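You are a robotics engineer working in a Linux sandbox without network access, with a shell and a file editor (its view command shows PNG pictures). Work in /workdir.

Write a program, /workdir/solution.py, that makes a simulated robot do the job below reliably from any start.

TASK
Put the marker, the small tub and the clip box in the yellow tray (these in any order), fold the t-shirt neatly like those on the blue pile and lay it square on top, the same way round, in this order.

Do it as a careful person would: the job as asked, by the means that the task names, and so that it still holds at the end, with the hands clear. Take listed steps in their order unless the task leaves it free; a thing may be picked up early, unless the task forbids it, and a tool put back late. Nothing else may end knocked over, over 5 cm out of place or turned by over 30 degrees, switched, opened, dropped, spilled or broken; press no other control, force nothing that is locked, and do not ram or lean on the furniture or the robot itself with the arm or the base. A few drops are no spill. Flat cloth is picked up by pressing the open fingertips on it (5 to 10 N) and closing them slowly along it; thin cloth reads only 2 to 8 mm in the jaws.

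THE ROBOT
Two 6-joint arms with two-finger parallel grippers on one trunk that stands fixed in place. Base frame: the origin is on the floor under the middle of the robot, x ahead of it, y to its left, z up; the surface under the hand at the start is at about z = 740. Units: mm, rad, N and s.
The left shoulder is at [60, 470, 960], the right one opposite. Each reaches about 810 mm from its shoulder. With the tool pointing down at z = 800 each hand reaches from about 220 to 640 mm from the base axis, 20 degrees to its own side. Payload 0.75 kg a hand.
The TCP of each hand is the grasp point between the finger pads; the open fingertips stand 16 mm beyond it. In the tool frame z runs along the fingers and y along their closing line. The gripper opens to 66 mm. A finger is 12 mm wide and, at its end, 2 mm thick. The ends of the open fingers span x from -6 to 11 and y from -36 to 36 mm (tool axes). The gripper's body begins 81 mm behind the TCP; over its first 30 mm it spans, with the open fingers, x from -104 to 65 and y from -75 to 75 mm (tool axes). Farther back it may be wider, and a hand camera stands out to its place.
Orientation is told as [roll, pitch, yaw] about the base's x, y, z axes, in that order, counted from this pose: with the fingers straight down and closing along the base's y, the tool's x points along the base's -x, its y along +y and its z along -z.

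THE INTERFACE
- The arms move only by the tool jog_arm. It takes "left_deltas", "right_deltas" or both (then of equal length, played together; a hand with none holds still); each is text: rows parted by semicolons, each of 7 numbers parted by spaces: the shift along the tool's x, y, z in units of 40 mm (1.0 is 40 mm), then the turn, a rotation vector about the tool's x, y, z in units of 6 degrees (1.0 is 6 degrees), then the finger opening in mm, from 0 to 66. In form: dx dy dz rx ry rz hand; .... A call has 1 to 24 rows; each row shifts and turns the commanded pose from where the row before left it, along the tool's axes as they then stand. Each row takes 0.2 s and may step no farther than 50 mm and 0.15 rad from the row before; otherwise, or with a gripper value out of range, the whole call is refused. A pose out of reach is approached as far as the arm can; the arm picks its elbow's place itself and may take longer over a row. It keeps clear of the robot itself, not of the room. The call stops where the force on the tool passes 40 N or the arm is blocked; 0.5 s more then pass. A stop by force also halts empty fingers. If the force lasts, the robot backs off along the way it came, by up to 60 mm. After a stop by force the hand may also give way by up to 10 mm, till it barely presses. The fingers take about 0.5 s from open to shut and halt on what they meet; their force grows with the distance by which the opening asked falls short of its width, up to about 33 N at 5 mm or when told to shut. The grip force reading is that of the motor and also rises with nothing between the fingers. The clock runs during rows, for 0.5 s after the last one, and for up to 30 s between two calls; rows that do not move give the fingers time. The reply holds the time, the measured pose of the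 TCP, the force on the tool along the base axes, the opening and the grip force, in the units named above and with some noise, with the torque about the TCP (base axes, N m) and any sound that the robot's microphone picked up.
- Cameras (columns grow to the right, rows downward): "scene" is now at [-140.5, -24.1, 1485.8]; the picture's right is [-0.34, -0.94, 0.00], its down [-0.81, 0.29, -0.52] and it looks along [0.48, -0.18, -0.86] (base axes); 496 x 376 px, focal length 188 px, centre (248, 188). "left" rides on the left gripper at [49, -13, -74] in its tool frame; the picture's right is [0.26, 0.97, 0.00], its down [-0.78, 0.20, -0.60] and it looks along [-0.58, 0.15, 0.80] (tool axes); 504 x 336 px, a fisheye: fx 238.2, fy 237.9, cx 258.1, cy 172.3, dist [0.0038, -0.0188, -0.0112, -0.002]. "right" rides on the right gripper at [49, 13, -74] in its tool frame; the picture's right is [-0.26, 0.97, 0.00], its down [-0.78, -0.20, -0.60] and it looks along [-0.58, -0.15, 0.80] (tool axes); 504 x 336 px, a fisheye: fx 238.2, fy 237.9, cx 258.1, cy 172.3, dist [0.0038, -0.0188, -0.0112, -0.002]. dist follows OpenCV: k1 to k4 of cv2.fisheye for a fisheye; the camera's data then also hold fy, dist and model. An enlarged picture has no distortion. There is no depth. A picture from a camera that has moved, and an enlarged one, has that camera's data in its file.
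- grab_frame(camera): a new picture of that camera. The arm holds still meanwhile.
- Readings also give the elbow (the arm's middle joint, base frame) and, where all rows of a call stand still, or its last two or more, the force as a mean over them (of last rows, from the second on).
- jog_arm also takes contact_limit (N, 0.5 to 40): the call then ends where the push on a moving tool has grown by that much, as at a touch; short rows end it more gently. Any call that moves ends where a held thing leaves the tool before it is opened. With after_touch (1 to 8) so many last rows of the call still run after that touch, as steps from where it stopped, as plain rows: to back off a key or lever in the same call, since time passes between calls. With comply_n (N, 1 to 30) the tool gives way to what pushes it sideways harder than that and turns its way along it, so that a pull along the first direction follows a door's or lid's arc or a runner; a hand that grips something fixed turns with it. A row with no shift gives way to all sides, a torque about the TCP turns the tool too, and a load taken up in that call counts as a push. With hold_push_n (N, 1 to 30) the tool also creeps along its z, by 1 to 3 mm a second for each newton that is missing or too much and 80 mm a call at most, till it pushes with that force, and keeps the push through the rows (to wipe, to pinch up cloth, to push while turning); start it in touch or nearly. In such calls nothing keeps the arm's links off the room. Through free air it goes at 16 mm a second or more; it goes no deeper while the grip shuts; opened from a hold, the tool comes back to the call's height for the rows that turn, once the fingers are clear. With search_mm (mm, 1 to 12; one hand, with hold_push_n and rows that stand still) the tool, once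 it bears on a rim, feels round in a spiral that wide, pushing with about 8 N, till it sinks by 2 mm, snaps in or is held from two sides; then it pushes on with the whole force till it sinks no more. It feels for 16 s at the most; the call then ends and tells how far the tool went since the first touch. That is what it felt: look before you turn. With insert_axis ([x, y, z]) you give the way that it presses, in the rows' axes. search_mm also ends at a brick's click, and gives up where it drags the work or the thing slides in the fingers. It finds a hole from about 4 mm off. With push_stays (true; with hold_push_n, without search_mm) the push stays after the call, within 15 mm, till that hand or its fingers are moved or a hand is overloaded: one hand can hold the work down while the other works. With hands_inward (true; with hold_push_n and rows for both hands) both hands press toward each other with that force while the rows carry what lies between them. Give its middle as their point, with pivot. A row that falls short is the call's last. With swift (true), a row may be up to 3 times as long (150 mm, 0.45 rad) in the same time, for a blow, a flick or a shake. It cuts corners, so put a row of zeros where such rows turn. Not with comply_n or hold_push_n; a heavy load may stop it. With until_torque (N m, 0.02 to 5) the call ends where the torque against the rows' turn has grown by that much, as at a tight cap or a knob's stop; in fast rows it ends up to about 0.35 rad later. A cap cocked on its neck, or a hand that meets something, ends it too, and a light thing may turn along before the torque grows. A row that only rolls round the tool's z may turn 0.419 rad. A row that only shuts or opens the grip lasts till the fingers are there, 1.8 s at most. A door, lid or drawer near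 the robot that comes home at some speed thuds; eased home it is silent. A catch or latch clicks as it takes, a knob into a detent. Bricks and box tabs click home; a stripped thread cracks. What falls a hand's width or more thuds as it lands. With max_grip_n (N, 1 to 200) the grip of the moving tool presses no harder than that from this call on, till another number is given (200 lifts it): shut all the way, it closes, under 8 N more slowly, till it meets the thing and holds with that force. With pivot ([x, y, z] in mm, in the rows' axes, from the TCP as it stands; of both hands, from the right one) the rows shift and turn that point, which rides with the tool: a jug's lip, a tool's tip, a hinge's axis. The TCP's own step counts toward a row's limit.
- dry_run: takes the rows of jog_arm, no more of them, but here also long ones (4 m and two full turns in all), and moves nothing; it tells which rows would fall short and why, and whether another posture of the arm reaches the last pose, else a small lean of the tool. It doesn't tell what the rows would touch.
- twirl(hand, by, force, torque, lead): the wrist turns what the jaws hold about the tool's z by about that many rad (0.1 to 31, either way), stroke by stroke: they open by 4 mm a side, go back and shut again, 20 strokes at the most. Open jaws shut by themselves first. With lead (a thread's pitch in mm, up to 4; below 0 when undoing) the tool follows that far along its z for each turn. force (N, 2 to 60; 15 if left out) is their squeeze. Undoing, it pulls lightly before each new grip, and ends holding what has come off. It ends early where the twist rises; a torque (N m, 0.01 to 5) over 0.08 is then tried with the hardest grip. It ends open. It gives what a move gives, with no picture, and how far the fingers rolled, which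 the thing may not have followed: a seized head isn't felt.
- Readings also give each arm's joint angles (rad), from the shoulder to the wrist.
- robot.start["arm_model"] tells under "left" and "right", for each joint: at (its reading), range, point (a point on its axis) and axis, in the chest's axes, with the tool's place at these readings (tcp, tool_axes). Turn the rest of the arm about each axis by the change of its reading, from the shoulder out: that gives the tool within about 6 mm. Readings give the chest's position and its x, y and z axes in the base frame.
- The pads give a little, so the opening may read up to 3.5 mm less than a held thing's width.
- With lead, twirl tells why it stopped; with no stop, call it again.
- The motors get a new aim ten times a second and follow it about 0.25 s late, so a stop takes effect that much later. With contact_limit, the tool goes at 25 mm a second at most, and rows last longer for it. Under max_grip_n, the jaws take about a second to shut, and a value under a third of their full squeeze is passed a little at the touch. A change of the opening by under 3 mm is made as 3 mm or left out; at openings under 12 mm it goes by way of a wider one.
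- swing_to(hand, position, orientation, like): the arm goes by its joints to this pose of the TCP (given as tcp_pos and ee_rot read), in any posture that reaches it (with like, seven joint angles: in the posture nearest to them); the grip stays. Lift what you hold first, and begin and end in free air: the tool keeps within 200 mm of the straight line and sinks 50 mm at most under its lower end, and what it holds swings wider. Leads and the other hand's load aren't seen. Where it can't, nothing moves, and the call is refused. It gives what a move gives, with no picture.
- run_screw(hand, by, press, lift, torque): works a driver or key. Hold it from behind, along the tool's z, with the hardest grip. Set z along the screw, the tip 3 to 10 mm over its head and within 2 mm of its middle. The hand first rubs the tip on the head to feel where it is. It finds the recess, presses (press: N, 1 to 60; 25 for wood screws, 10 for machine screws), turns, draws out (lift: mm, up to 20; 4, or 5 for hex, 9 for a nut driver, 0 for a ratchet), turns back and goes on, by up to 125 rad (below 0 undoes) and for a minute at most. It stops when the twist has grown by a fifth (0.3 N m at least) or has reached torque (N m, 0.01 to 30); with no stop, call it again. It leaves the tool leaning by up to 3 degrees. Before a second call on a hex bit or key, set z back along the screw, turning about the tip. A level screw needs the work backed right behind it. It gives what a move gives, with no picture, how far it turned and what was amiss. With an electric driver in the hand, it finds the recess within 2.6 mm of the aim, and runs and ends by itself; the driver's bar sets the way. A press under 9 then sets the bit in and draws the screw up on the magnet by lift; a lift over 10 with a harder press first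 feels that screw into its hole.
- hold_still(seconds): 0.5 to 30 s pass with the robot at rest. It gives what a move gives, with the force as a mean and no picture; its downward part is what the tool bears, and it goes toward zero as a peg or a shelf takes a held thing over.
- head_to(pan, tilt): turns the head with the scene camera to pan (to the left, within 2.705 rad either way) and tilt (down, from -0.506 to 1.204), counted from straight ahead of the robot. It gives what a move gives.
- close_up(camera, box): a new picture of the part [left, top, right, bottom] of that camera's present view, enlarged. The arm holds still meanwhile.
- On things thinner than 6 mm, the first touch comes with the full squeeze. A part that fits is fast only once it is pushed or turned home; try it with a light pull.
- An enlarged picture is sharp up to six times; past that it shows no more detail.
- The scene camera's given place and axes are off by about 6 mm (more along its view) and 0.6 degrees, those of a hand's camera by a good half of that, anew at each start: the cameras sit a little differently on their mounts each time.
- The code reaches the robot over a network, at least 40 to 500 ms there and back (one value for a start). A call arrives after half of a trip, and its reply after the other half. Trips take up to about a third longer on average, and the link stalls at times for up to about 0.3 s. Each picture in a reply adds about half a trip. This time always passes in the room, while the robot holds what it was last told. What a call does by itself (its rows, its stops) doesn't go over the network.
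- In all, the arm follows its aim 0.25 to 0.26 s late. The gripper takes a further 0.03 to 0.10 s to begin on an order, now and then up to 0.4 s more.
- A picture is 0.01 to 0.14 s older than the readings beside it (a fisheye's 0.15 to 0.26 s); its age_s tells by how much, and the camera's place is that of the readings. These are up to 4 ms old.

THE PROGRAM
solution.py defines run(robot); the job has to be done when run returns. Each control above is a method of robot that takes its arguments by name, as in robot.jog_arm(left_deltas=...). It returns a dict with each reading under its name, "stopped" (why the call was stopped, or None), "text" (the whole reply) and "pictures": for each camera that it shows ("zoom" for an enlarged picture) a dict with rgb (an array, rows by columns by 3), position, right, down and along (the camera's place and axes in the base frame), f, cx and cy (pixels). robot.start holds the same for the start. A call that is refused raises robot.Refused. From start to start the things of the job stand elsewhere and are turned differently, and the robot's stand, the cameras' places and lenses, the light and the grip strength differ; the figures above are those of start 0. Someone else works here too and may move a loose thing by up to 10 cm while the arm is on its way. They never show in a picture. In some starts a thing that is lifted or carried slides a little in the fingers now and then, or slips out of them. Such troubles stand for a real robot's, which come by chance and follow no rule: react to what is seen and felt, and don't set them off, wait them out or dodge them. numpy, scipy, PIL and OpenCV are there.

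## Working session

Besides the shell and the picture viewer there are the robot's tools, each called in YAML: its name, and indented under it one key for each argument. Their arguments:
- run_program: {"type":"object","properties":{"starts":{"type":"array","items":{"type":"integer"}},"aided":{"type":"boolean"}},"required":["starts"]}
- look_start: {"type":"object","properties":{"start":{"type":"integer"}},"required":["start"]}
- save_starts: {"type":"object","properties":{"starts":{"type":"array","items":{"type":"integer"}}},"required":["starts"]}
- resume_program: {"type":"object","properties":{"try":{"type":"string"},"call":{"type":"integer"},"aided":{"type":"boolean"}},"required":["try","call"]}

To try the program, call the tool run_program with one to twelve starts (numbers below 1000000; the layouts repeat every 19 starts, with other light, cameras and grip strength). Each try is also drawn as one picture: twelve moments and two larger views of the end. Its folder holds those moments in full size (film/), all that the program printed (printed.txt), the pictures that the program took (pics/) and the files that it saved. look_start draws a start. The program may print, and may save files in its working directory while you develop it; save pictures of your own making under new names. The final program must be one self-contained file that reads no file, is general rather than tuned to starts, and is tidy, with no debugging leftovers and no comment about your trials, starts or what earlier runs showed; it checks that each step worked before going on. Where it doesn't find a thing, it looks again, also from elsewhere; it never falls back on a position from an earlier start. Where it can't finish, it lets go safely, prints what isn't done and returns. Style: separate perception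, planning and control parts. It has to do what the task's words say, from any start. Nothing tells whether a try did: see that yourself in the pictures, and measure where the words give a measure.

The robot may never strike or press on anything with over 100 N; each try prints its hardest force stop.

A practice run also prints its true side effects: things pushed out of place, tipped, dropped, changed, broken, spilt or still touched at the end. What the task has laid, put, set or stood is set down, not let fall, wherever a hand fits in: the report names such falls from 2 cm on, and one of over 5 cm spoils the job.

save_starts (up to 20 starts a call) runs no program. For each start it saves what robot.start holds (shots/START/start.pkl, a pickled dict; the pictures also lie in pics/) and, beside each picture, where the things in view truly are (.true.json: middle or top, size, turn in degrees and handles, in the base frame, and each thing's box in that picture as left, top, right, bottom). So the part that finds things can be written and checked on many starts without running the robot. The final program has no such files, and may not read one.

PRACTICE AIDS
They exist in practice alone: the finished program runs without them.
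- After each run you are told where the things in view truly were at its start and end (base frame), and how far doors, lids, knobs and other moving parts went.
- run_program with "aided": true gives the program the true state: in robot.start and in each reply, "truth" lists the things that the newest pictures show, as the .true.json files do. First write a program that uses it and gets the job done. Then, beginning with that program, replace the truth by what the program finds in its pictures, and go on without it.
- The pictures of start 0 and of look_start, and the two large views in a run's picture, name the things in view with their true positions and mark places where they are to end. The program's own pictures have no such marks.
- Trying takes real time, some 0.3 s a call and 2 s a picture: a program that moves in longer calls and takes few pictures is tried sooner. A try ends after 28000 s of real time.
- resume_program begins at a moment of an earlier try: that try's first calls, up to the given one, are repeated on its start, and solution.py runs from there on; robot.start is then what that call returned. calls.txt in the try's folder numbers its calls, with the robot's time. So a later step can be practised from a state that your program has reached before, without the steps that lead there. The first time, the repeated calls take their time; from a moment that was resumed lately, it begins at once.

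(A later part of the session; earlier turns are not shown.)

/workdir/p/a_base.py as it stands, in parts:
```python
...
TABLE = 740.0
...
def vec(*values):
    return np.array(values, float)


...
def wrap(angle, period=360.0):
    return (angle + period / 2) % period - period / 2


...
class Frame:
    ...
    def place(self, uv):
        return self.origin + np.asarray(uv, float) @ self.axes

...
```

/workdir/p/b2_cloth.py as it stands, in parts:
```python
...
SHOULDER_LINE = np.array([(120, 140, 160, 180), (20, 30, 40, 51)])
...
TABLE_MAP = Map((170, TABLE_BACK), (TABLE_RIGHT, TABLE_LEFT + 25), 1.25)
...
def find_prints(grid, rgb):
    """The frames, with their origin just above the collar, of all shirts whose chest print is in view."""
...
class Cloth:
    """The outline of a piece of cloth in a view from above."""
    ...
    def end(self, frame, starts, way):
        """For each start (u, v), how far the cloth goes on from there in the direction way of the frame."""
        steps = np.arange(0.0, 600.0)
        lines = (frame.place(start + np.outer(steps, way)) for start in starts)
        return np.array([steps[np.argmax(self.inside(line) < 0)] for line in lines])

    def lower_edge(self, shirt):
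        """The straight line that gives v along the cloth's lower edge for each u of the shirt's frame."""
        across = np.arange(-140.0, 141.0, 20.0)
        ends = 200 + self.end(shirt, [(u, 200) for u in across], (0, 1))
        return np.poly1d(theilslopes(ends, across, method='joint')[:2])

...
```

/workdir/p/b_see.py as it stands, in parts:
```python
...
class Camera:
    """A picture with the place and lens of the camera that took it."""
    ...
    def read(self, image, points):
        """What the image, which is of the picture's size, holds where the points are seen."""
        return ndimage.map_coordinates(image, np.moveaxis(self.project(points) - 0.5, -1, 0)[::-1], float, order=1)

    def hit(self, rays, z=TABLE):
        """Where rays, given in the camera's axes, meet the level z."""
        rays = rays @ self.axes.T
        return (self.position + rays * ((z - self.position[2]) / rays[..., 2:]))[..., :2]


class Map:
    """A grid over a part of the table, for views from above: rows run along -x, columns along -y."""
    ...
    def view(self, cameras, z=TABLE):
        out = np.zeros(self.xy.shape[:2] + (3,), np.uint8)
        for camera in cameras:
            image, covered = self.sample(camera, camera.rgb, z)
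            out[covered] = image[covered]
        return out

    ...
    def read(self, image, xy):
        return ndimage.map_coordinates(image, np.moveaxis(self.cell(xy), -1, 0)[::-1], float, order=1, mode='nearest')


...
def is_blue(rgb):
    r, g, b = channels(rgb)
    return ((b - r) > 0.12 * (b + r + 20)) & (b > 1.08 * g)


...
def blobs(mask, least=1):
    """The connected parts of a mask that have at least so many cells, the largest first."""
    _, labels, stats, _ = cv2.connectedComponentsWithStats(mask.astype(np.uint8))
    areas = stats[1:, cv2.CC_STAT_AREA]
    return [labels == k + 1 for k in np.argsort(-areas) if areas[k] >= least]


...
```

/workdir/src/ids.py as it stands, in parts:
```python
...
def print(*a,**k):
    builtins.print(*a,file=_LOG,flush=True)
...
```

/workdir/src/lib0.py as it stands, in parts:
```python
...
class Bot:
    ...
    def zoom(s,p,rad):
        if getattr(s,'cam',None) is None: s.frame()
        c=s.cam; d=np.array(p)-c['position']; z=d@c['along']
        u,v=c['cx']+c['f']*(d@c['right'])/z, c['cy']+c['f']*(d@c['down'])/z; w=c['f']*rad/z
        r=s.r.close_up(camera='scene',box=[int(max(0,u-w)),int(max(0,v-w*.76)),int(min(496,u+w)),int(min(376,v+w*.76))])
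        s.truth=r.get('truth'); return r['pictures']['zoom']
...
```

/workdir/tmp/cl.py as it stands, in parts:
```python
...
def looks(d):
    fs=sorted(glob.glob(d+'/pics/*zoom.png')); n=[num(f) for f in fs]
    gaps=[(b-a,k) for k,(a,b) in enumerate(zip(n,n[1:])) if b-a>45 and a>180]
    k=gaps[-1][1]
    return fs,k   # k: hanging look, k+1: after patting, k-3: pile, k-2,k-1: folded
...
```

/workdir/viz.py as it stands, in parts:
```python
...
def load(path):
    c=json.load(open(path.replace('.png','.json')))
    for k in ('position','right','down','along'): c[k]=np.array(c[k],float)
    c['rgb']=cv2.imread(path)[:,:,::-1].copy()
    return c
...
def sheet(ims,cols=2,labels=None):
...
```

View /workdir/tmp/b.png

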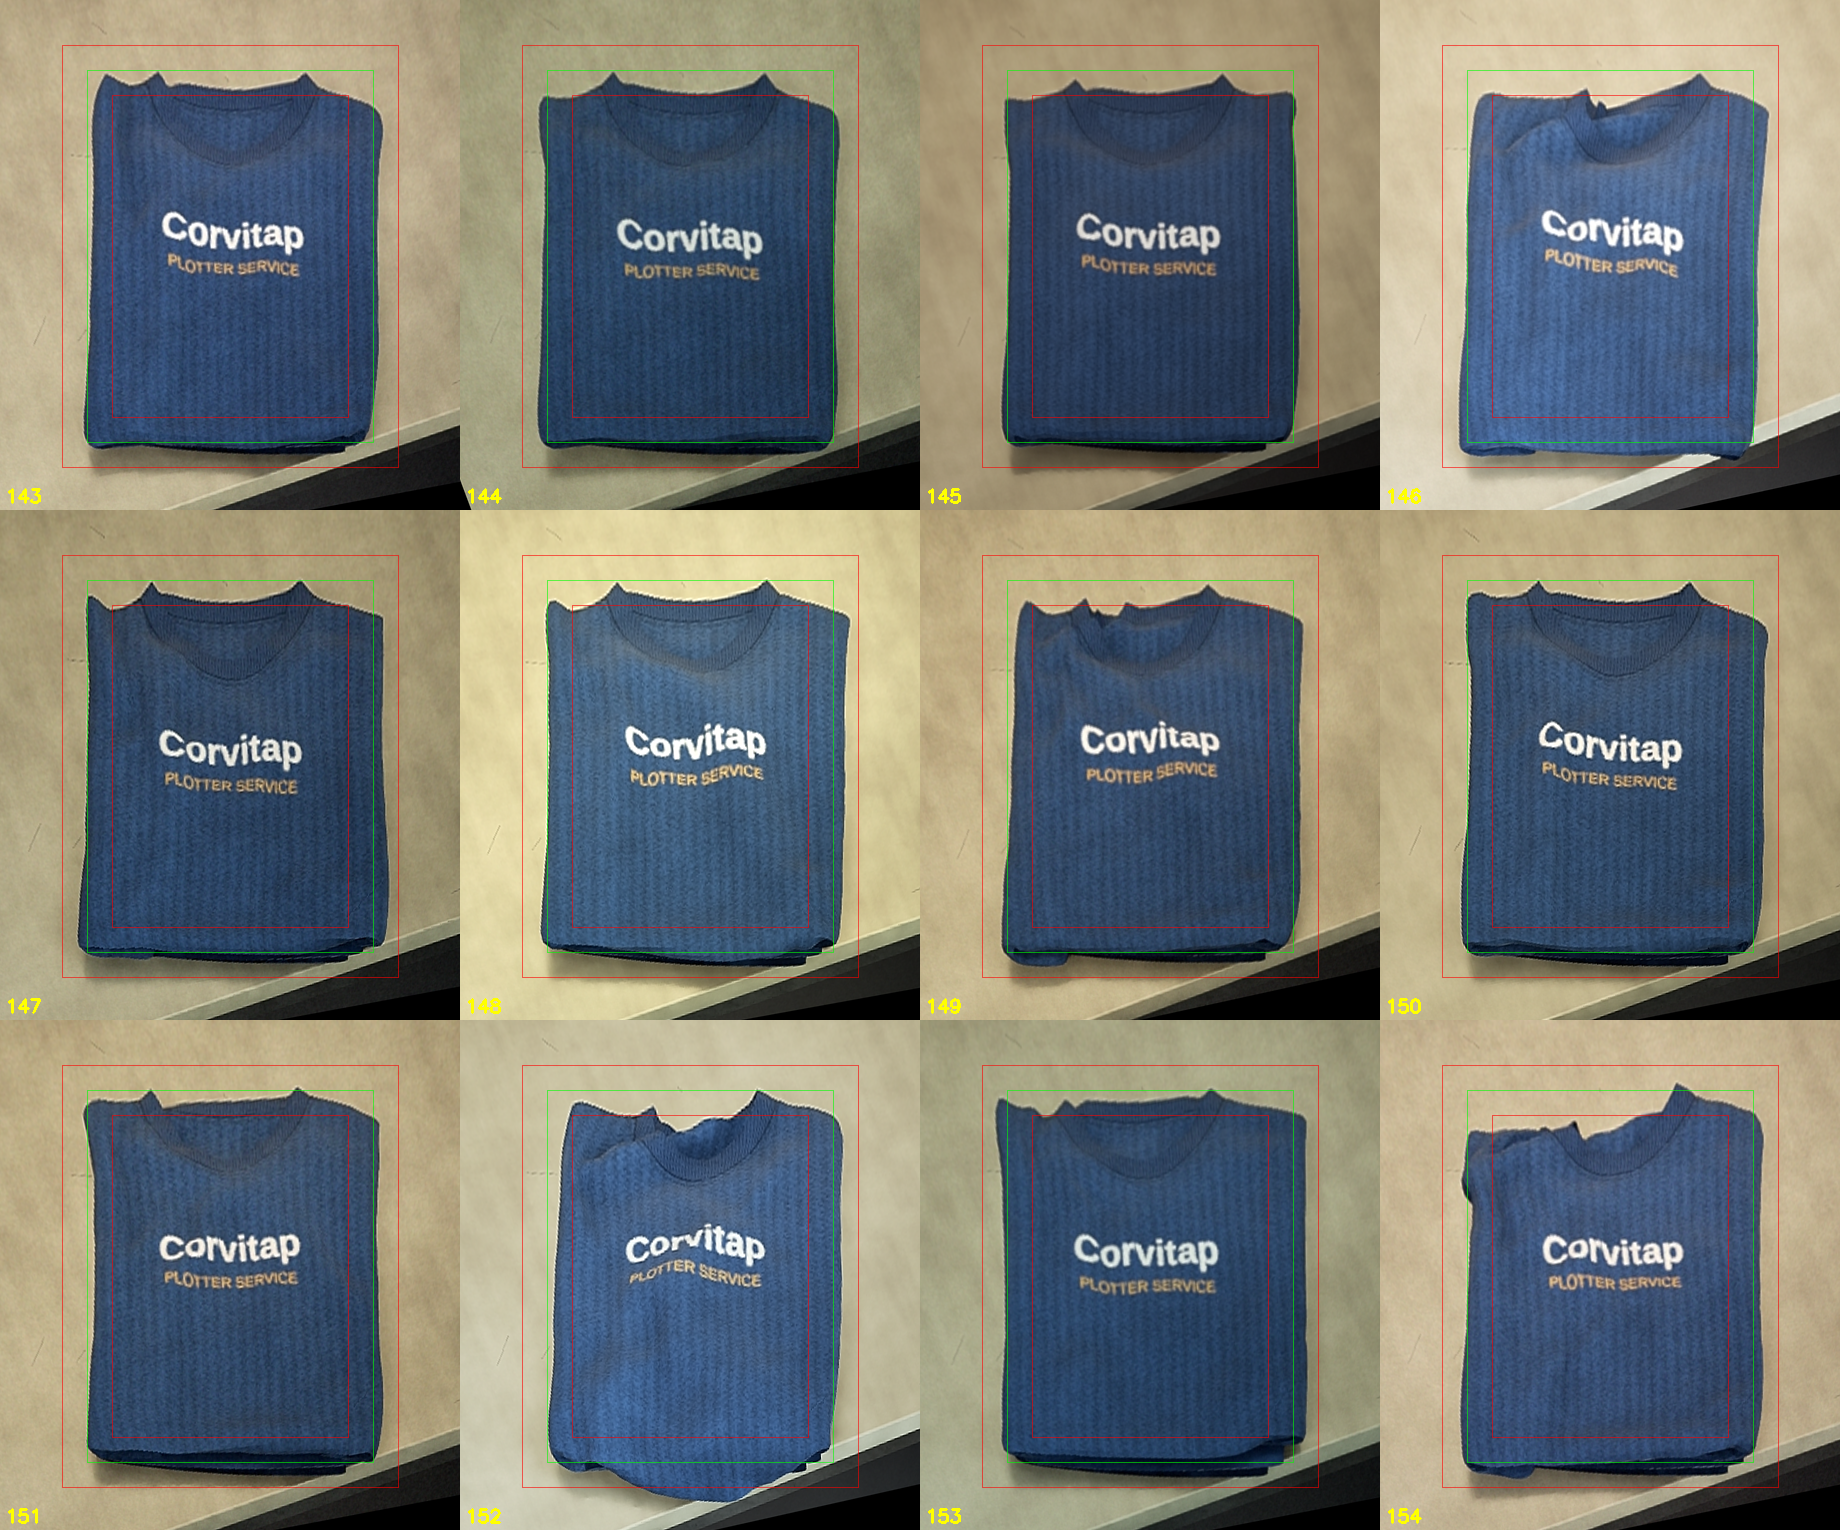

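```bash
cd /workdir && cat > tmp/st.py <<'EOF'
import sys; sys.path.insert(0,'.'); 
from meas import *
# st.py RUN starts : all pair looks of the shirt of clean runs
run=sys.argv[1]
def num(f): return int(f.split('/')[-1][:3])
W=Map((150,940),(-560,580),2.4)
ims=[];lab=[]
NC=int(sys.argv[3]) if len(sys.argv)>3 else 4
for s in sys.argv[2].split(','):
    d=f'runs/{run}_start{s}'
    fs=sorted(glob.glob(d+'/pics/*zoom.png')); cs=[Camera(load(f)) for f in fs]
    ys=[c.hit(np.array([[*((vec(*c.rgb.shape[1::-1])/2-c.centre)/c.focal),1.]]))[0] for c in cs]
    pairs=[k for k in range(len(fs)-1) if num(fs[k+1])==num(fs[k])+1 and abs(ys[k][1]+300)<40 and abs(ys[k+1][1]-250)<40 and abs(ys[k][0]-500)<30]
    row=[]
    for k in pairs[1:]:
        rgb=TABLE_MAP.view(cs[k:k+2],TABLE+6)
        ps=[p for p in find_prints(TABLE_MAP,rgb) if abs(wrap(p.angle))>60]
        txt=''
        if ps:
            sh=ps[0]; m=blobs(is_blue(rgb)); m=[b for b in m if TABLE_MAP.read(b.astype(float),sh.place([(0,300)]))[0]>.5][0]
            cl=Cloth(TABLE_MAP,ndimage.binary_fill_holes(m)); e=cl.lower_edge(sh)
            print(s,num(fs[k]),sh.origin.round(),round(sh.angle,1),'edge',np.round(e([-152,0,138])),'droop',(150 - cl.end(sh, [(u, 150) for u in SHOULDER_LINE[0]], (0, -1)) - SHOULDER_LINE[1]), 'top',[int(150-x) for x in cl.end(sh,[(u,150) for u in range(-180,181,30)],(0,-1))])
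        row.append((W.view(cs[k:k+2],TABLE+6)[:,:,::-1].copy(),f'{s} #{num(fs[k])}'))
    row=row[:NC] if len(row)<=NC else row[:2]+row[-(NC-2):]
    row+=[(np.zeros_like(row[0][0]),'')]*(NC-len(row))
    ims+=[r[0] for r in row]; lab+=[r[1] for r in row]
cv2.imwrite('tmp/a.png',sheet(ims,NC,lab))
EOF
python3 tmp/st.py 043 143,144,145,147,148,150,151,153; python3 tmp/st.py 043 146,149,152,154
```

```text
143 159 [418. 422.] 98.2 edge [672. 670. 669.] droop [9. 6. 5. 6.] top [54, 45, 34, 22, 13, 24, 27, 25, 17, 15, 29, 40, 57]
143 182 [208. 229.] -179.4 edge [389. 388. 387.] droop [0. 0. 1. 1.] top [49, 36, 27, 21, 21, 21, 24, 25, 21, 21, 20, 35, 52]
143 197 [208. 229.] -179.4 edge [389. 387. 386.] droop [1. 0. 1. 1.] top [49, 36, 27, 21, 21, 21, 24, 25, 21, 21, 21, 35, 52]
144 169 [406. 445.] 97.8 edge [672. 667. 663.] droop [5. 3. 1. 0.] top [48, 38, 28, 18, 9, 21, 26, 24, 17, 9, 25, 37, 51]
144 183 [402. 445.] 97.7 edge [675. 675. 675.] droop [4. 3. 0. 1.] top [47, 38, 28, 16, 10, 21, 24, 23, 16, 10, 24, 37, 52]
144 207 [196. 262.] -178.6 edge [391. 390. 389.] droop [-3. -3. -3. -3.] top [43, 33, 21, 14, 13, 17, 19, 18, 16, 10, 17, 33, 48]
144 222 [197. 262.] -178.7 edge [391. 390. 389.] droop [-3. -3. -3. -4.] top [44, 33, 21, 14, 12, 14, 19, 18, 16, 10, 17, 32, 47]
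145 163 [404. 422.] 96.9 edge [653. 654. 655.] droop [11.  9.  7.  7.] top [60, 50, 39, 28, 12, 27, 31, 30, 22, 17, 31, 43, 58]
145 186 [193. 231.] -179.1 edge [388. 388. 388.] droop [5. 5. 5. 5.] top [52, 39, 28, 18, 19, 19, 22, 23, 20, 18, 25, 39, 56]
145 202 [193. 231.] -179.2 edge [388. 388. 388.] droop [5. 5. 5. 5.] top [52, 39, 28, 18, 19, 19, 23, 23, 20, 18, 25, 39, 56]
147 162 [409. 409.] 97.3 edge [651. 650. 648.] droop [9. 6. 4. 7.] top [56, 45, 33, 22, 14, 25, 29, 26, 20, 15, 29, 41, 58]
147 176 [404. 404.] 97.2 edge [653. 660. 666.] droop [ 9.  7.  5. 14.] top [53, 42, 30, 19, 14, 23, 27, 24, 16, 15, 29, 40, 65]
147 214 [210. 240.] 178.0 edge [381. 382. 384.] droop [-1. -3. -1. -2.] top [51, 37, 23, 12, 4, 13, 18, 17, 15, 11, 19, 34, 49]
147 230 [210. 240.] 177.9 edge [381. 382. 384.] droop [-1. -3. -2. -2.] top [51, 36, 23, 12, 7, 13, 18, 19, 16, 11, 19, 33, 49]
148 164 [403. 430.] 97.0 edge [674. 676. 677.] droop [7. 5. 2. 8.] top [55, 44, 31, 19, 12, 21, 25, 24, 16, 13, 27, 38, 59]
148 187 [206. 241.] 178.7 edge [385. 383. 381.] droop [ 0. -2. -2.  0.] top [61, 38, 23, 11, 9, 14, 20, 20, 18, 14, 20, 33, 51]
148 201 [206. 241.] 178.7 edge [385. 383. 381.] droop [ 0. -2. -2.  0.] top [61, 38, 23, 11, 9, 14, 19, 20, 18, 14, 20, 33, 51]
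150 175 [202. 241.] -179.6 edge [390. 391. 392.] droop [-2. -5. -4. -5.] top [51, 36, 23, 14, 13, 14, 18, 17, 13, 13, 18, 31, 46]
150 189 [202. 241.] -179.6 edge [390. 390. 391.] droop [-2. -5. -3. -4.] top [51, 36, 23, 14, 14, 14, 17, 17, 14, 14, 18, 32, 47]
151 161 [443. 464.] 91.9 edge [635. 650. 664.] droop [11.  9.  7.  3.] top [59, 50, 38, 27, 13, 26, 30, 28, 22, 13, 31, 43, 54]
151 175 [443. 464.] 92.1 edge [671. 674. 677.] droop [11.  9.  7.  2.] top [58, 49, 38, 26, 10, 25, 29, 28, 22, 13, 31, 42, 53]
151 199 [201. 231.] -178.8 edge [388. 387. 386.] droop [2. 3. 3. 1.] top [50, 38, 27, 16, 17, 16, 16, 15, 16, 15, 22, 38, 52]
151 214 [201. 231.] -179.0 edge [388. 387. 386.] droop [2. 3. 3. 2.] top [49, 37, 27, 16, 14, 16, 16, 15, 16, 15, 22, 38, 53]
153 161 [406. 433.] 97.6 edge [685. 682. 679.] droop [7. 4. 1. 5.] top [53, 41, 31, 18, 12, 21, 25, 23, 16, 11, 27, 38, 56]
153 184 [209. 248.] 179.0 edge [388. 386. 384.] droop [-1. -3. -1. -1.] top [61, 37, 23, 11, -18, 5, 16, 15, 11, 11, 19, 32, 50]
153 201 [209. 248.] 179.0 edge [388. 386. 384.] droop [-2. -4. -2. -2.] top [61, 37, 23, 11, -17, 12, 16, 17, 14, 10, 18, 32, 49]
146 164 [404. 425.] 98.3 edge [668. 666. 664.] droop [6. 3. 0. 5.] top [52, 41, 30, 20, 13, 22, 26, 24, 14, 13, 26, 36, 56]
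146 187 [200. 238.] -179.2 edge [400. 401. 402.] droop [-1. -5. -7. -5.] top [45, 32, 19, 18, 17, 18, 24, 24, 20, 18, 19, 29, 46]
146 203 [200. 238.] -179.1 edge [401. 401. 401.] droop [-1. -5. -6. -5.] top [45, 33, 20, 19, 18, 18, 24, 24, 20, 19, 19, 29, 46]
149 175 [415. 406.] 96.6 edge [664. 664. 664.] droop [13. 10.  8.  5.] top [59, 49, 38, 28, 12, 27, 32, 31, 24, 17, 33, 43, 56]
149 198 [193. 215.] -179.3 edge [380. 386. 390.] droop [ 6.  7.  9. 11.] top [62, 57, 34, 22, 23, 22, 25, 23, 21, 20, 26, 43, 62]
149 214 [192. 216.] -179.4 edge [380. 386. 391.] droop [ 6.  6.  8. 12.] top [62, 56, 34, 22, 22, 22, 25, 25, 22, 20, 26, 42, 63]
152 182 [202. 218.] -176.9 edge [387. 388. 389.] droop [ 7. 15. 17. 11.] top [48, 34, 22, 17, 16, 15, 17, 13, 11, 9, 27, 54, 62]
152 195 [197. 223.] -179.4 edge [380. 388. 395.] droop [-1. -2. -1. -3.] top [47, 34, 24, 17, 17, 22, 26, 25, 22, 18, 19, 34, 48]
152 211 [198. 224.] -179.5 edge [380. 388. 395.] droop [-1. -2. -2. -2.] top [47, 34, 23, 16, 17, 21, 25, 25, 22, 17, 19, 34, 49]
154 158 [445. 464.] 91.8 edge [673. 671. 669.] droop [9. 7. 6. 3.] top [59, 45, 34, 23, 9, 24, 29, 30, 24, 8, 29, 41, 54]
154 182 [189. 259.] 177.6 edge [392. 398. 404.] droop [ 6. -2. -3. -2.] top [64, 38, 25, 17, 18, 20, 21, 26, 23, 24, 26, 33, 49]
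154 198 [189. 259.] 177.6 edge [392. 399. 404.] droop [ 6. -2. -4. -2.] top [64, 38, 25, 17, 18, 20, 22, 27, 23, 25, 26, 33, 49]
```

View /workdir/tmp/a.png

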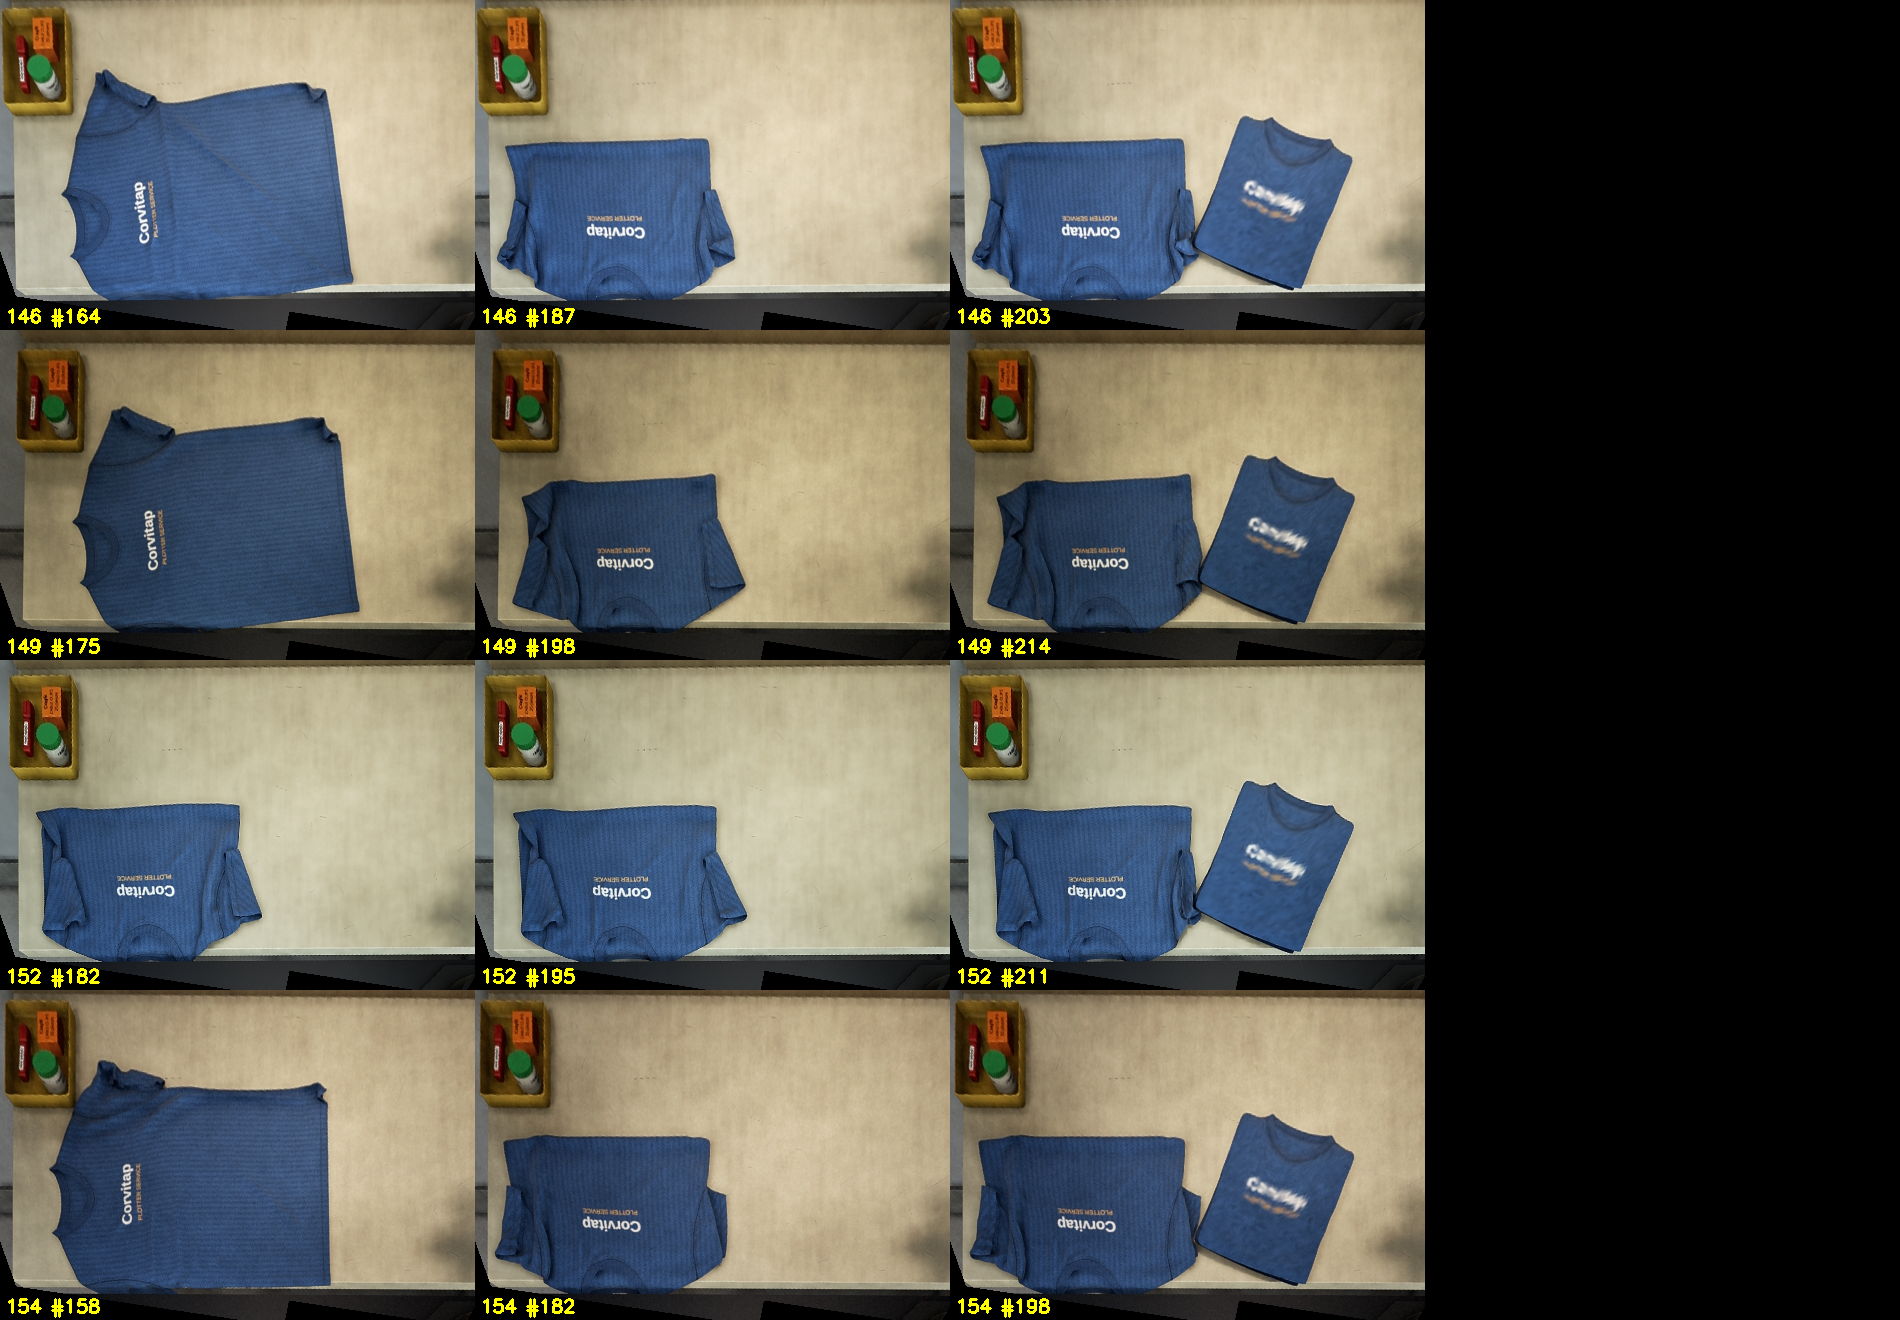

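```bash
cd /workdir && cat > tmp/hg.py <<'EOF'
import sys; sys.path.insert(0,'.'); sys.path.insert(0,'tmp')
from cl import *
ims=[];lab=[]
for d in ds:
    s=re.findall(r'start(\d+)',d)[0]; fs,k=looks(d)
    im=cv2.imread(fs[k]); ims.append(cv2.resize(im,None,fx=470/im.shape[1],fy=470/im.shape[1],interpolation=cv2.INTER_AREA)); lab.append(s)
print(im.shape)
cv2.imwrite('tmp/a.png',sheet(ims,4,lab))
EOF
python3 tmp/hg.py 043; cat p/x_res.py p/x_try.py p/x_v.py; ls old/x; cat tmp/rect.py
```

```text
(376, 496, 3)
RESUME={322.5: ([-0.218, -0.4281, 0.0034, 2.5727, -1.0373, -2.3752], {'left': [-0.427, 0.0054, 0.1222, 0.4914, -0.6686, 0.1826, 1.0956, 3.23, -0.303], 'right': [-0.1592, -0.1478, 0.5455, -0.3913, -1.6812, -2.6278, -3.9123, 0.8606, 2.0751]}, {'left': [0.1664, -0.2428, -0.1857, 4.2892, -0.0453, 1.552], 'right': [0.0097, 0.0401, -0.0022, 1.6187, -0.1894, 8.6851]}, (445, -198, -20.6)), 276.9: ([0.4058, 0.4827, 0.1662, -0.4718, -1.0334, -0.6272], {'left': [0.415, -0.2273, 0.9707, -0.9785, -0.2025, 1.4807, 2.2789, -0.1118, 2.4404], 'right': [0.1112, -0.2493, 0.7382, 0.1206, 0.727, 0.6205, 7.6498, -0.924, 1.8046]}, {'left': [0.3425, 0.0545, 0.0798, -5.272, -1.1075, -1.4195], 'right': [-0.2514, -0.0848, -0.0666, 1.4426, -1.0833, 3.1704]}, (440, -195, -21))}
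_full=run
def run(robot):
    if robot.start['t']<1: return _full(robot)
    body=Body(robot); c=RESUME[min(RESUME,key=lambda t:abs(t-robot.start['t']))]
    body.calibration.scene=np.array(c[0]); body.calibration.arm={h:np.array(v) for h,v in c[1].items()}; body.calibration.mount={h:np.array(v) for h,v in c[2].items()}
    for h in HANDS: body.adopt(h); body.arms[h].opening=40
    body.scene=Camera(robot.grab_frame(camera='scene')['pictures']['scene'])
    pile=Pile(body); pile.frame=pile.home=Frame(c[3][:2],c[3][2]); F=Folding(body,pile)
    trial(body,pile,F)
def trial(body,pile,F):
    fr=pile.frame
    def report(name,full=False):
        if full: body.park()
        body.look(at(fr.origin,59),320)
        if full: save(name,LOOKS[-1])
        t=truth(body,'work t-shirt'); log('REPORT',name,'top',t['top_z']-779,'mid',t['centre'][2]-779,(fr.local(t['corners'])+(0,186)).round().tolist(),[q[2]-779 for q in t['corners']])
    def pat(uv,push,first=False):
        hand=RIGHT; xy=fr.place(uv); yaw=fr.angle
        hold=Hold(xy,yaw,level_tilt(hand,at(xy,50),yaw)[0],50)
        if first: body.approach({hand:hold},170)
        body.above({hand:hold},100)
        body.above({hand:hold},52,speed=120)
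        body.fingers([hand],rows=4,hold_push_n=push,insert_axis=body.down([hand]))
        body.shift([hand],vec(0,0,70),speed=150); body.resync([hand])
        report(str(uv))
    pat((-100,160),10,True)
    for uv in (-105,90),(-105,10),(-105,-70),(-105,-130): pat(uv,10)
    report('r1',True)
    pat((-5,160),10,True); pat((95,160),10)
    report('r2',True)
    pat((95,80),10,True)
    for uv in (95,0),(95,-80),(95,-130): pat(uv,10)
    report('r3',True)
x1.py
x2.py
x3.py
x4.py
x5.py
x6.py
x_dbg.py
x_lib.py
x_res.py
import sys; sys.path.insert(0,'.')
from meas import *
np.set_printoptions(precision=0,suppress=True,linewidth=220)
R=[];ims=[];lab=[]
lo=float(sys.argv[1])
for run in sys.argv[2:]:
  for d in sorted(glob.glob(f'runs/{run}*')):
    s=int(re.findall(r'start(\d+)',d)[0]); T=open(d+'/log.txt').read()
    fin=glob.glob(d+'/m*_final.pkl')
    if not fin or 'SKEW' not in T or 'EDGE' not in T: continue
    c,TT=cam(fin[-1]); P=[t for t in TT if t['name'].startswith('folded')]; t=[t for t in TT if t['name']=='work t-shirt'][0]
    P0=[x for x in cam([x for x in sorted(glob.glob(d+'/m*_pile.pkl')) if x<fin[-1]][-1])[1] if x['name'].startswith('folded')]
    if not P or max(x['centre'][2] for x in P)<760: P=P0
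    p=max(P,key=lambda t:t['centre'][2]); fr=Frame(p['centre'][:2],p['yaw']+90); fr=Frame(fr.place((0,-186)),fr.angle)
    pre=T[:T.index('SKEW')]
    e=[float(x) for x in re.findall(r'EDGE (.*)',pre)[-1].split()]
    im=framed(c,fr,785); m=blobs(is_blue(im[:,:,::-1]))[0]
    top=m[:,230-135:230+135].argmax(0)-70
    rows=m[70+50:70+340]; left=230-rows.argmax(1); right=230-(460-rows[:,::-1].argmax(1))
    C=fr.local(t['corners']); C=C[np.argsort(C[:,1])]
    w=re.findall(r'w([\d.]+) R.* w([\d.]+)',pre)[-1]
    R.append((e[0],d[5:],'L-R',e[2]-e[1],'tips',top.min(),'med',np.median(top),'farC',C[:2,1],'nearC',C[2:,1],'len med',round(C[2:,1].mean()-np.median(top)),'len tips',round(C[2:,1].max()-top.min()),'left',np.percentile(left,[0,50,100]),'right',np.percentile(right,[100,50,0]),'skew',re.search(r'SKEW (\S+)',T)[1],w))
    if e[0]>=lo: ims.append((e[0],box(framed(c,fr,792)),f'{d[5:8]}:{s} {e[0]:.0f}'))
for r in sorted(R): print(*r)
ims.sort(key=lambda x:x[0])
cv2.imwrite('tmp/b.png',sheet([i[1] for i in ims],4,[i[2] for i in ims]))
```

View /workdir/tmp/a.png

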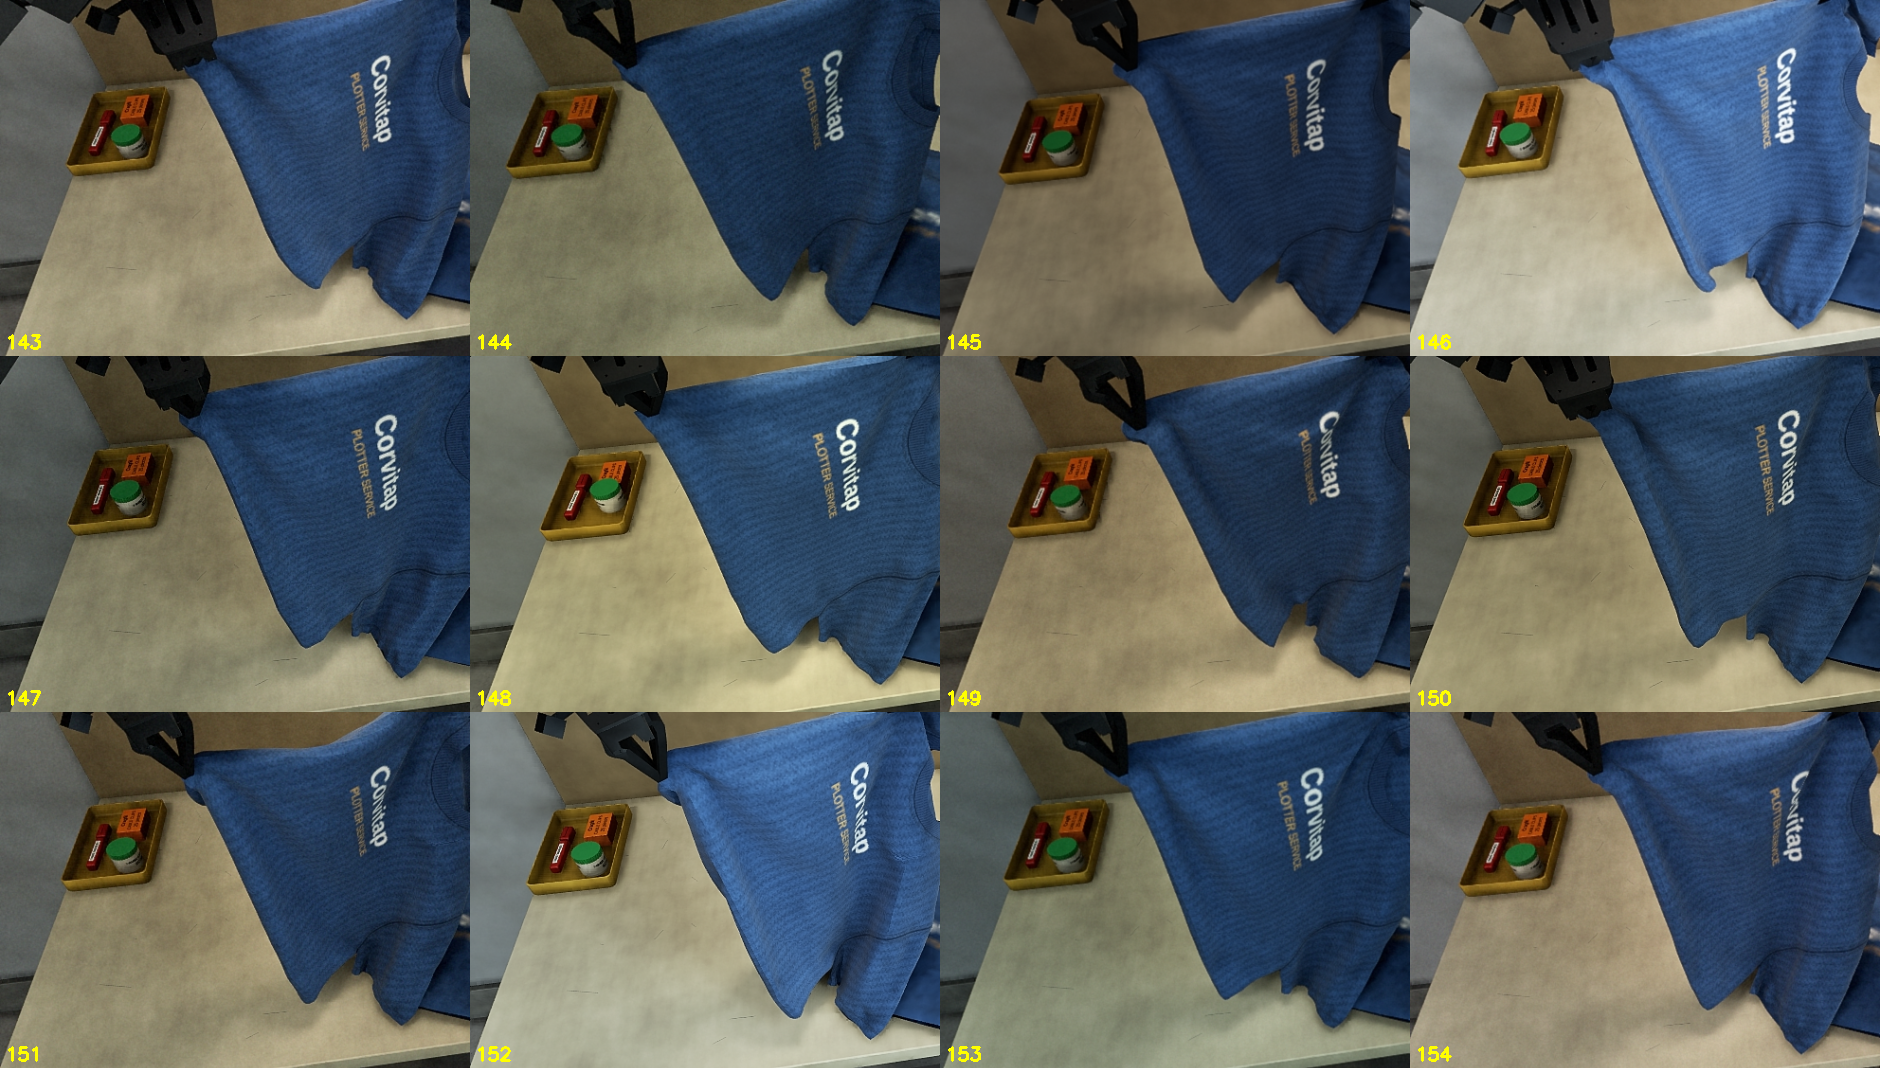

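```bash
cd /workdir && python3 tmp/rect.py 387 038 039 042 | cut -c1-250
```

```text
365.0 038_start104 L-R 0.0 tips 4 med 23.0 farC [38. 46.] nearC [360. 375.] len med 344 len tips 371 left [135. 138. 152.] right [-158. -159. -161.] skew 6.9 ('6.1', '6.0')
368.0 038_start111 L-R 8.0 tips -2 med 13.0 farC [24. 30.] nearC [339. 346.] len med 330 len tips 348 left [135. 138. 143.] right [-146. -157. -158.] skew 1.3 ('3.7', '6.1')
369.2 038_start110 L-R 7.0 tips 1 med 19.0 farC [28. 36.] nearC [349. 363.] len med 337 len tips 362 left [135. 142. 149.] right [-150. -157. -163.] skew -2.8 ('6.4', '6.7')
370.0 038_start105 L-R 0.0 tips 3 med 20.0 farC [29. 42.] nearC [361. 367.] len med 344 len tips 364 left [144. 146. 153.] right [-146. -152. -153.] skew -7.6 ('5.4', '6.3')
370.0 038_start116 L-R 0.0 tips 0 med 17.0 farC [29. 30.] nearC [341. 361.] len med 334 len tips 361 left [133. 140. 148.] right [-141. -153. -154.] skew -0.7 ('2.9', '7.2')
372.4 038_start103 L-R 6.0 tips 4 med 27.0 farC [32. 55.] nearC [375. 375.] len med 348 len tips 371 left [133. 139. 151.] right [-139. -158. -159.] skew 9.3 ('6.2', '6.0')
373.7 042_start127 L-R -6.0 tips 0 med 20.0 farC [27. 34.] nearC [363. 372.] len med 348 len tips 372 left [139. 142. 146.] right [-149. -151. -153.] skew -1.3 ('4.9', '7.0')
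374.0 038_start106 L-R 0.0 tips -1 med 18.0 farC [28. 34.] nearC [363. 368.] len med 348 len tips 369 left [144. 145. 150.] right [-146. -150. -152.] skew 3.2 ('5.9', '7.0')
374.8 039_start113 L-R -2.0 tips -5 med 14.0 farC [28. 32.] nearC [358. 359.] len med 345 len tips 364 left [135. 140. 145.] right [-148. -153. -155.] skew -7.6 ('4.4', '7.0')
374.8 039_start121 L-R 5.0 tips -17 med 8.5 farC [28. 34.] nearC [367. 367.] len med 358 len tips 384 left [146. 148. 153.] right [-140. -146. -149.] skew -4.5 ('6.0', '6.0')
375.3 042_start124 L-R -10.0 tips 1 med 21.0 farC [38. 44.] nearC [358. 370.] len med 343 len tips 369 left [145. 146. 160.] right [-152. -159. -169.] skew -7.0 ('5.0', '7.4')
375.7 038_start108 L-R -5.0 tips -5 med 12.0 farC [27. 29.] nearC [358. 360.] len med 347 len tips 365 left [147. 148. 154.] right [-147. -150. -154.] skew -10.0 ('4.8', '7.0')
378.0 042_start132 L-R 0.0 tips 3 med 21.0 farC [28. 32.] nearC [365. 367.] len med 345 len tips 364 left [125. 135. 144.] right [-151. -153. -156.] skew 1.8 ('7.0', '6.3')
378.3 038_start107 L-R 5.0 tips -1 med 17.0 farC [31. 34.] nearC [360. 366.] len med 346 len tips 367 left [141. 142. 149.] right [-151. -153. -155.] skew -5.2 ('6.2', '6.4')
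379.0 042_start142 L-R -14.0 tips -7 med 13.0 farC [29. 39.] nearC [368. 369.] len med 356 len tips 376 left [148. 150. 155.] right [-138. -142. -144.] skew -0.8 ('4.3', '7.5')
379.8 038_start109 L-R 3.0 tips -2 med 17.0 farC [32. 33.] nearC [372. 373.] len med 356 len tips 375 left [142. 144. 151.] right [-148. -152. -158.] skew -5.5 ('6.1', '7.6')
380.0 039_start114 L-R 0.0 tips -4 med 10.0 farC [20. 23.] nearC [348. 357.] len med 342 len tips 361 left [145. 147. 149.] right [-141. -150. -151.] skew -7.1 ('4.6', '6.3')
380.0 042_start129 L-R 0.0 tips -14 med 11.0 farC [37. 43.] nearC [359. 369.] len med 353 len tips 383 left [141. 147. 151.] right [-153. -155. -157.] skew -0.5 ('3.5', '5.9')
380.1 039_start135 L-R 4.0 tips -2 med 15.0 farC [30. 31.] nearC [360. 363.] len med 347 len tips 365 left [146. 148. 151.] right [-152. -154. -157.] skew -9.1 ('3.6', '7.3')
380.8 042_start131 L-R -4.0 tips -2 med 17.0 farC [28. 33.] nearC [361. 363.] len med 345 len tips 365 left [137. 141. 149.] right [-154. -158. -159.] skew 2.5 ('4.8', '7.0')
382.0 038_start117 L-R 2.0 tips 3 med 20.0 farC [30. 42.] nearC [364. 375.] len med 349 len tips 372 left [140. 144. 150.] right [-145. -152. -154.] skew -12.1 ('6.5', '5.9')
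382.0 039_start118 L-R 4.0 tips -6 med 11.0 farC [22. 31.] nearC [360. 364.] len med 351 len tips 370 left [137. 139. 145.] right [-148. -151. -153.] skew 0.3 ('4.4', '6.3')
382.8 042_start134 L-R 10.0 tips -4 med 13.0 farC [22. 28.] nearC [352. 361.] len med 343 len tips 365 left [141. 146. 149.] right [-149. -152. -154.] skew 0.1 ('4.2', '6.1')
383.0 039_start120 L-R -8.0 tips -4 med 12.0 farC [26. 29.] nearC [357. 366.] len med 350 len tips 370 left [145. 147. 153.] right [-145. -146. -150.] skew 5.4 ('5.8', '7.0')
383.0 039_start123 L-R 14.0 tips -4 med 9.0 farC [23. 24.] nearC [357. 373.] len med 356 len tips 377 left [139. 142. 152.] right [-146. -147. -149.] skew 15.2 ('5.1', '5.9')
383.0 039_start130 L-R 0.0 tips -3 med 15.0 farC [26. 34.] nearC [374. 375.] len med 359 len tips 378 left [147. 148. 153.] right [-143. -147. -148.] skew -1.9 ('5.0', '7.3')
383.7 038_start112 L-R -5.0 tips 3 med 21.0 farC [26. 40.] nearC [368. 375.] len med 350 len tips 372 left [132. 139. 145.] right [-153. -154. -156.] skew 1.1 ('4.4', '7.2')
384.0 042_start126 L-R 0.0 tips -5 med 10.0 farC [17. 27.] nearC [351. 364.] len med 348 len tips 369 left [145. 146. 150.] right [-145. -150. -152.] skew -1.0 ('4.3', '7.7')
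384.2 042_start128 L-R 3.0 tips -3 med 10.5 farC [21. 32.] nearC [363. 373.] len med 357 len tips 376 left [146. 148. 153.] right [-145. -147. -152.] skew 0.8 ('4.8', '7.2')
385.0 039_start122 L-R 0.0 tips -7 med 10.0 farC [23. 29.] nearC [371. 373.] len med 362 len tips 380 left [140. 141. 147.] right [-148. -154. -155.] skew -2.9 ('5.0', '6.3')
386.6 039_start136 L-R -12.0 tips -3 med 7.0 farC [ 9. 25.] nearC [358. 359.] len med 352 len tips 362 left [139. 140. 146.] right [-139. -145. -147.] skew -7.9 ('3.8', '7.5')
387.2 039_start119 L-R -6.0 tips 1 med 8.0 farC [17. 22.] nearC [351. 352.] len med 344 len tips 351 left [145. 146. 151.] right [-140. -146. -147.] skew -4.6 ('4.7', '6.1')
389.1 039_start115 L-R 2.0 tips -11 med 9.0 farC [24. 29.] nearC [371. 375.] len med 364 len tips 386 left [131. 136. 144.] right [-143. -148. -152.] skew 17.6 ('5.0', '5.8')
391.6 042_start139 L-R 1.0 tips 0 med 8.0 farC [17. 30.] nearC [357. 371.] len med 356 len tips 371 left [146. 148. 153.] right [-150. -152. -156.] skew -8.2 ('5.6', '5.8')
394.0 042_start140 L-R 0.0 tips 2 med 10.0 farC [16. 20.] nearC [362. 365.] len med 353 len tips 363 left [135. 138. 146.] right [-142. -150. -153.] skew 11.3 ('3.2', '7.4')
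396.5 042_start125 L-R 13.0 tips -1 med 19.0 farC [35. 39.] nearC [381. 383.] len med 363 len tips 384 left [134. 140. 151.] right [-144. -148. -152.] skew 5.7 ('5.0', '6.0')
```

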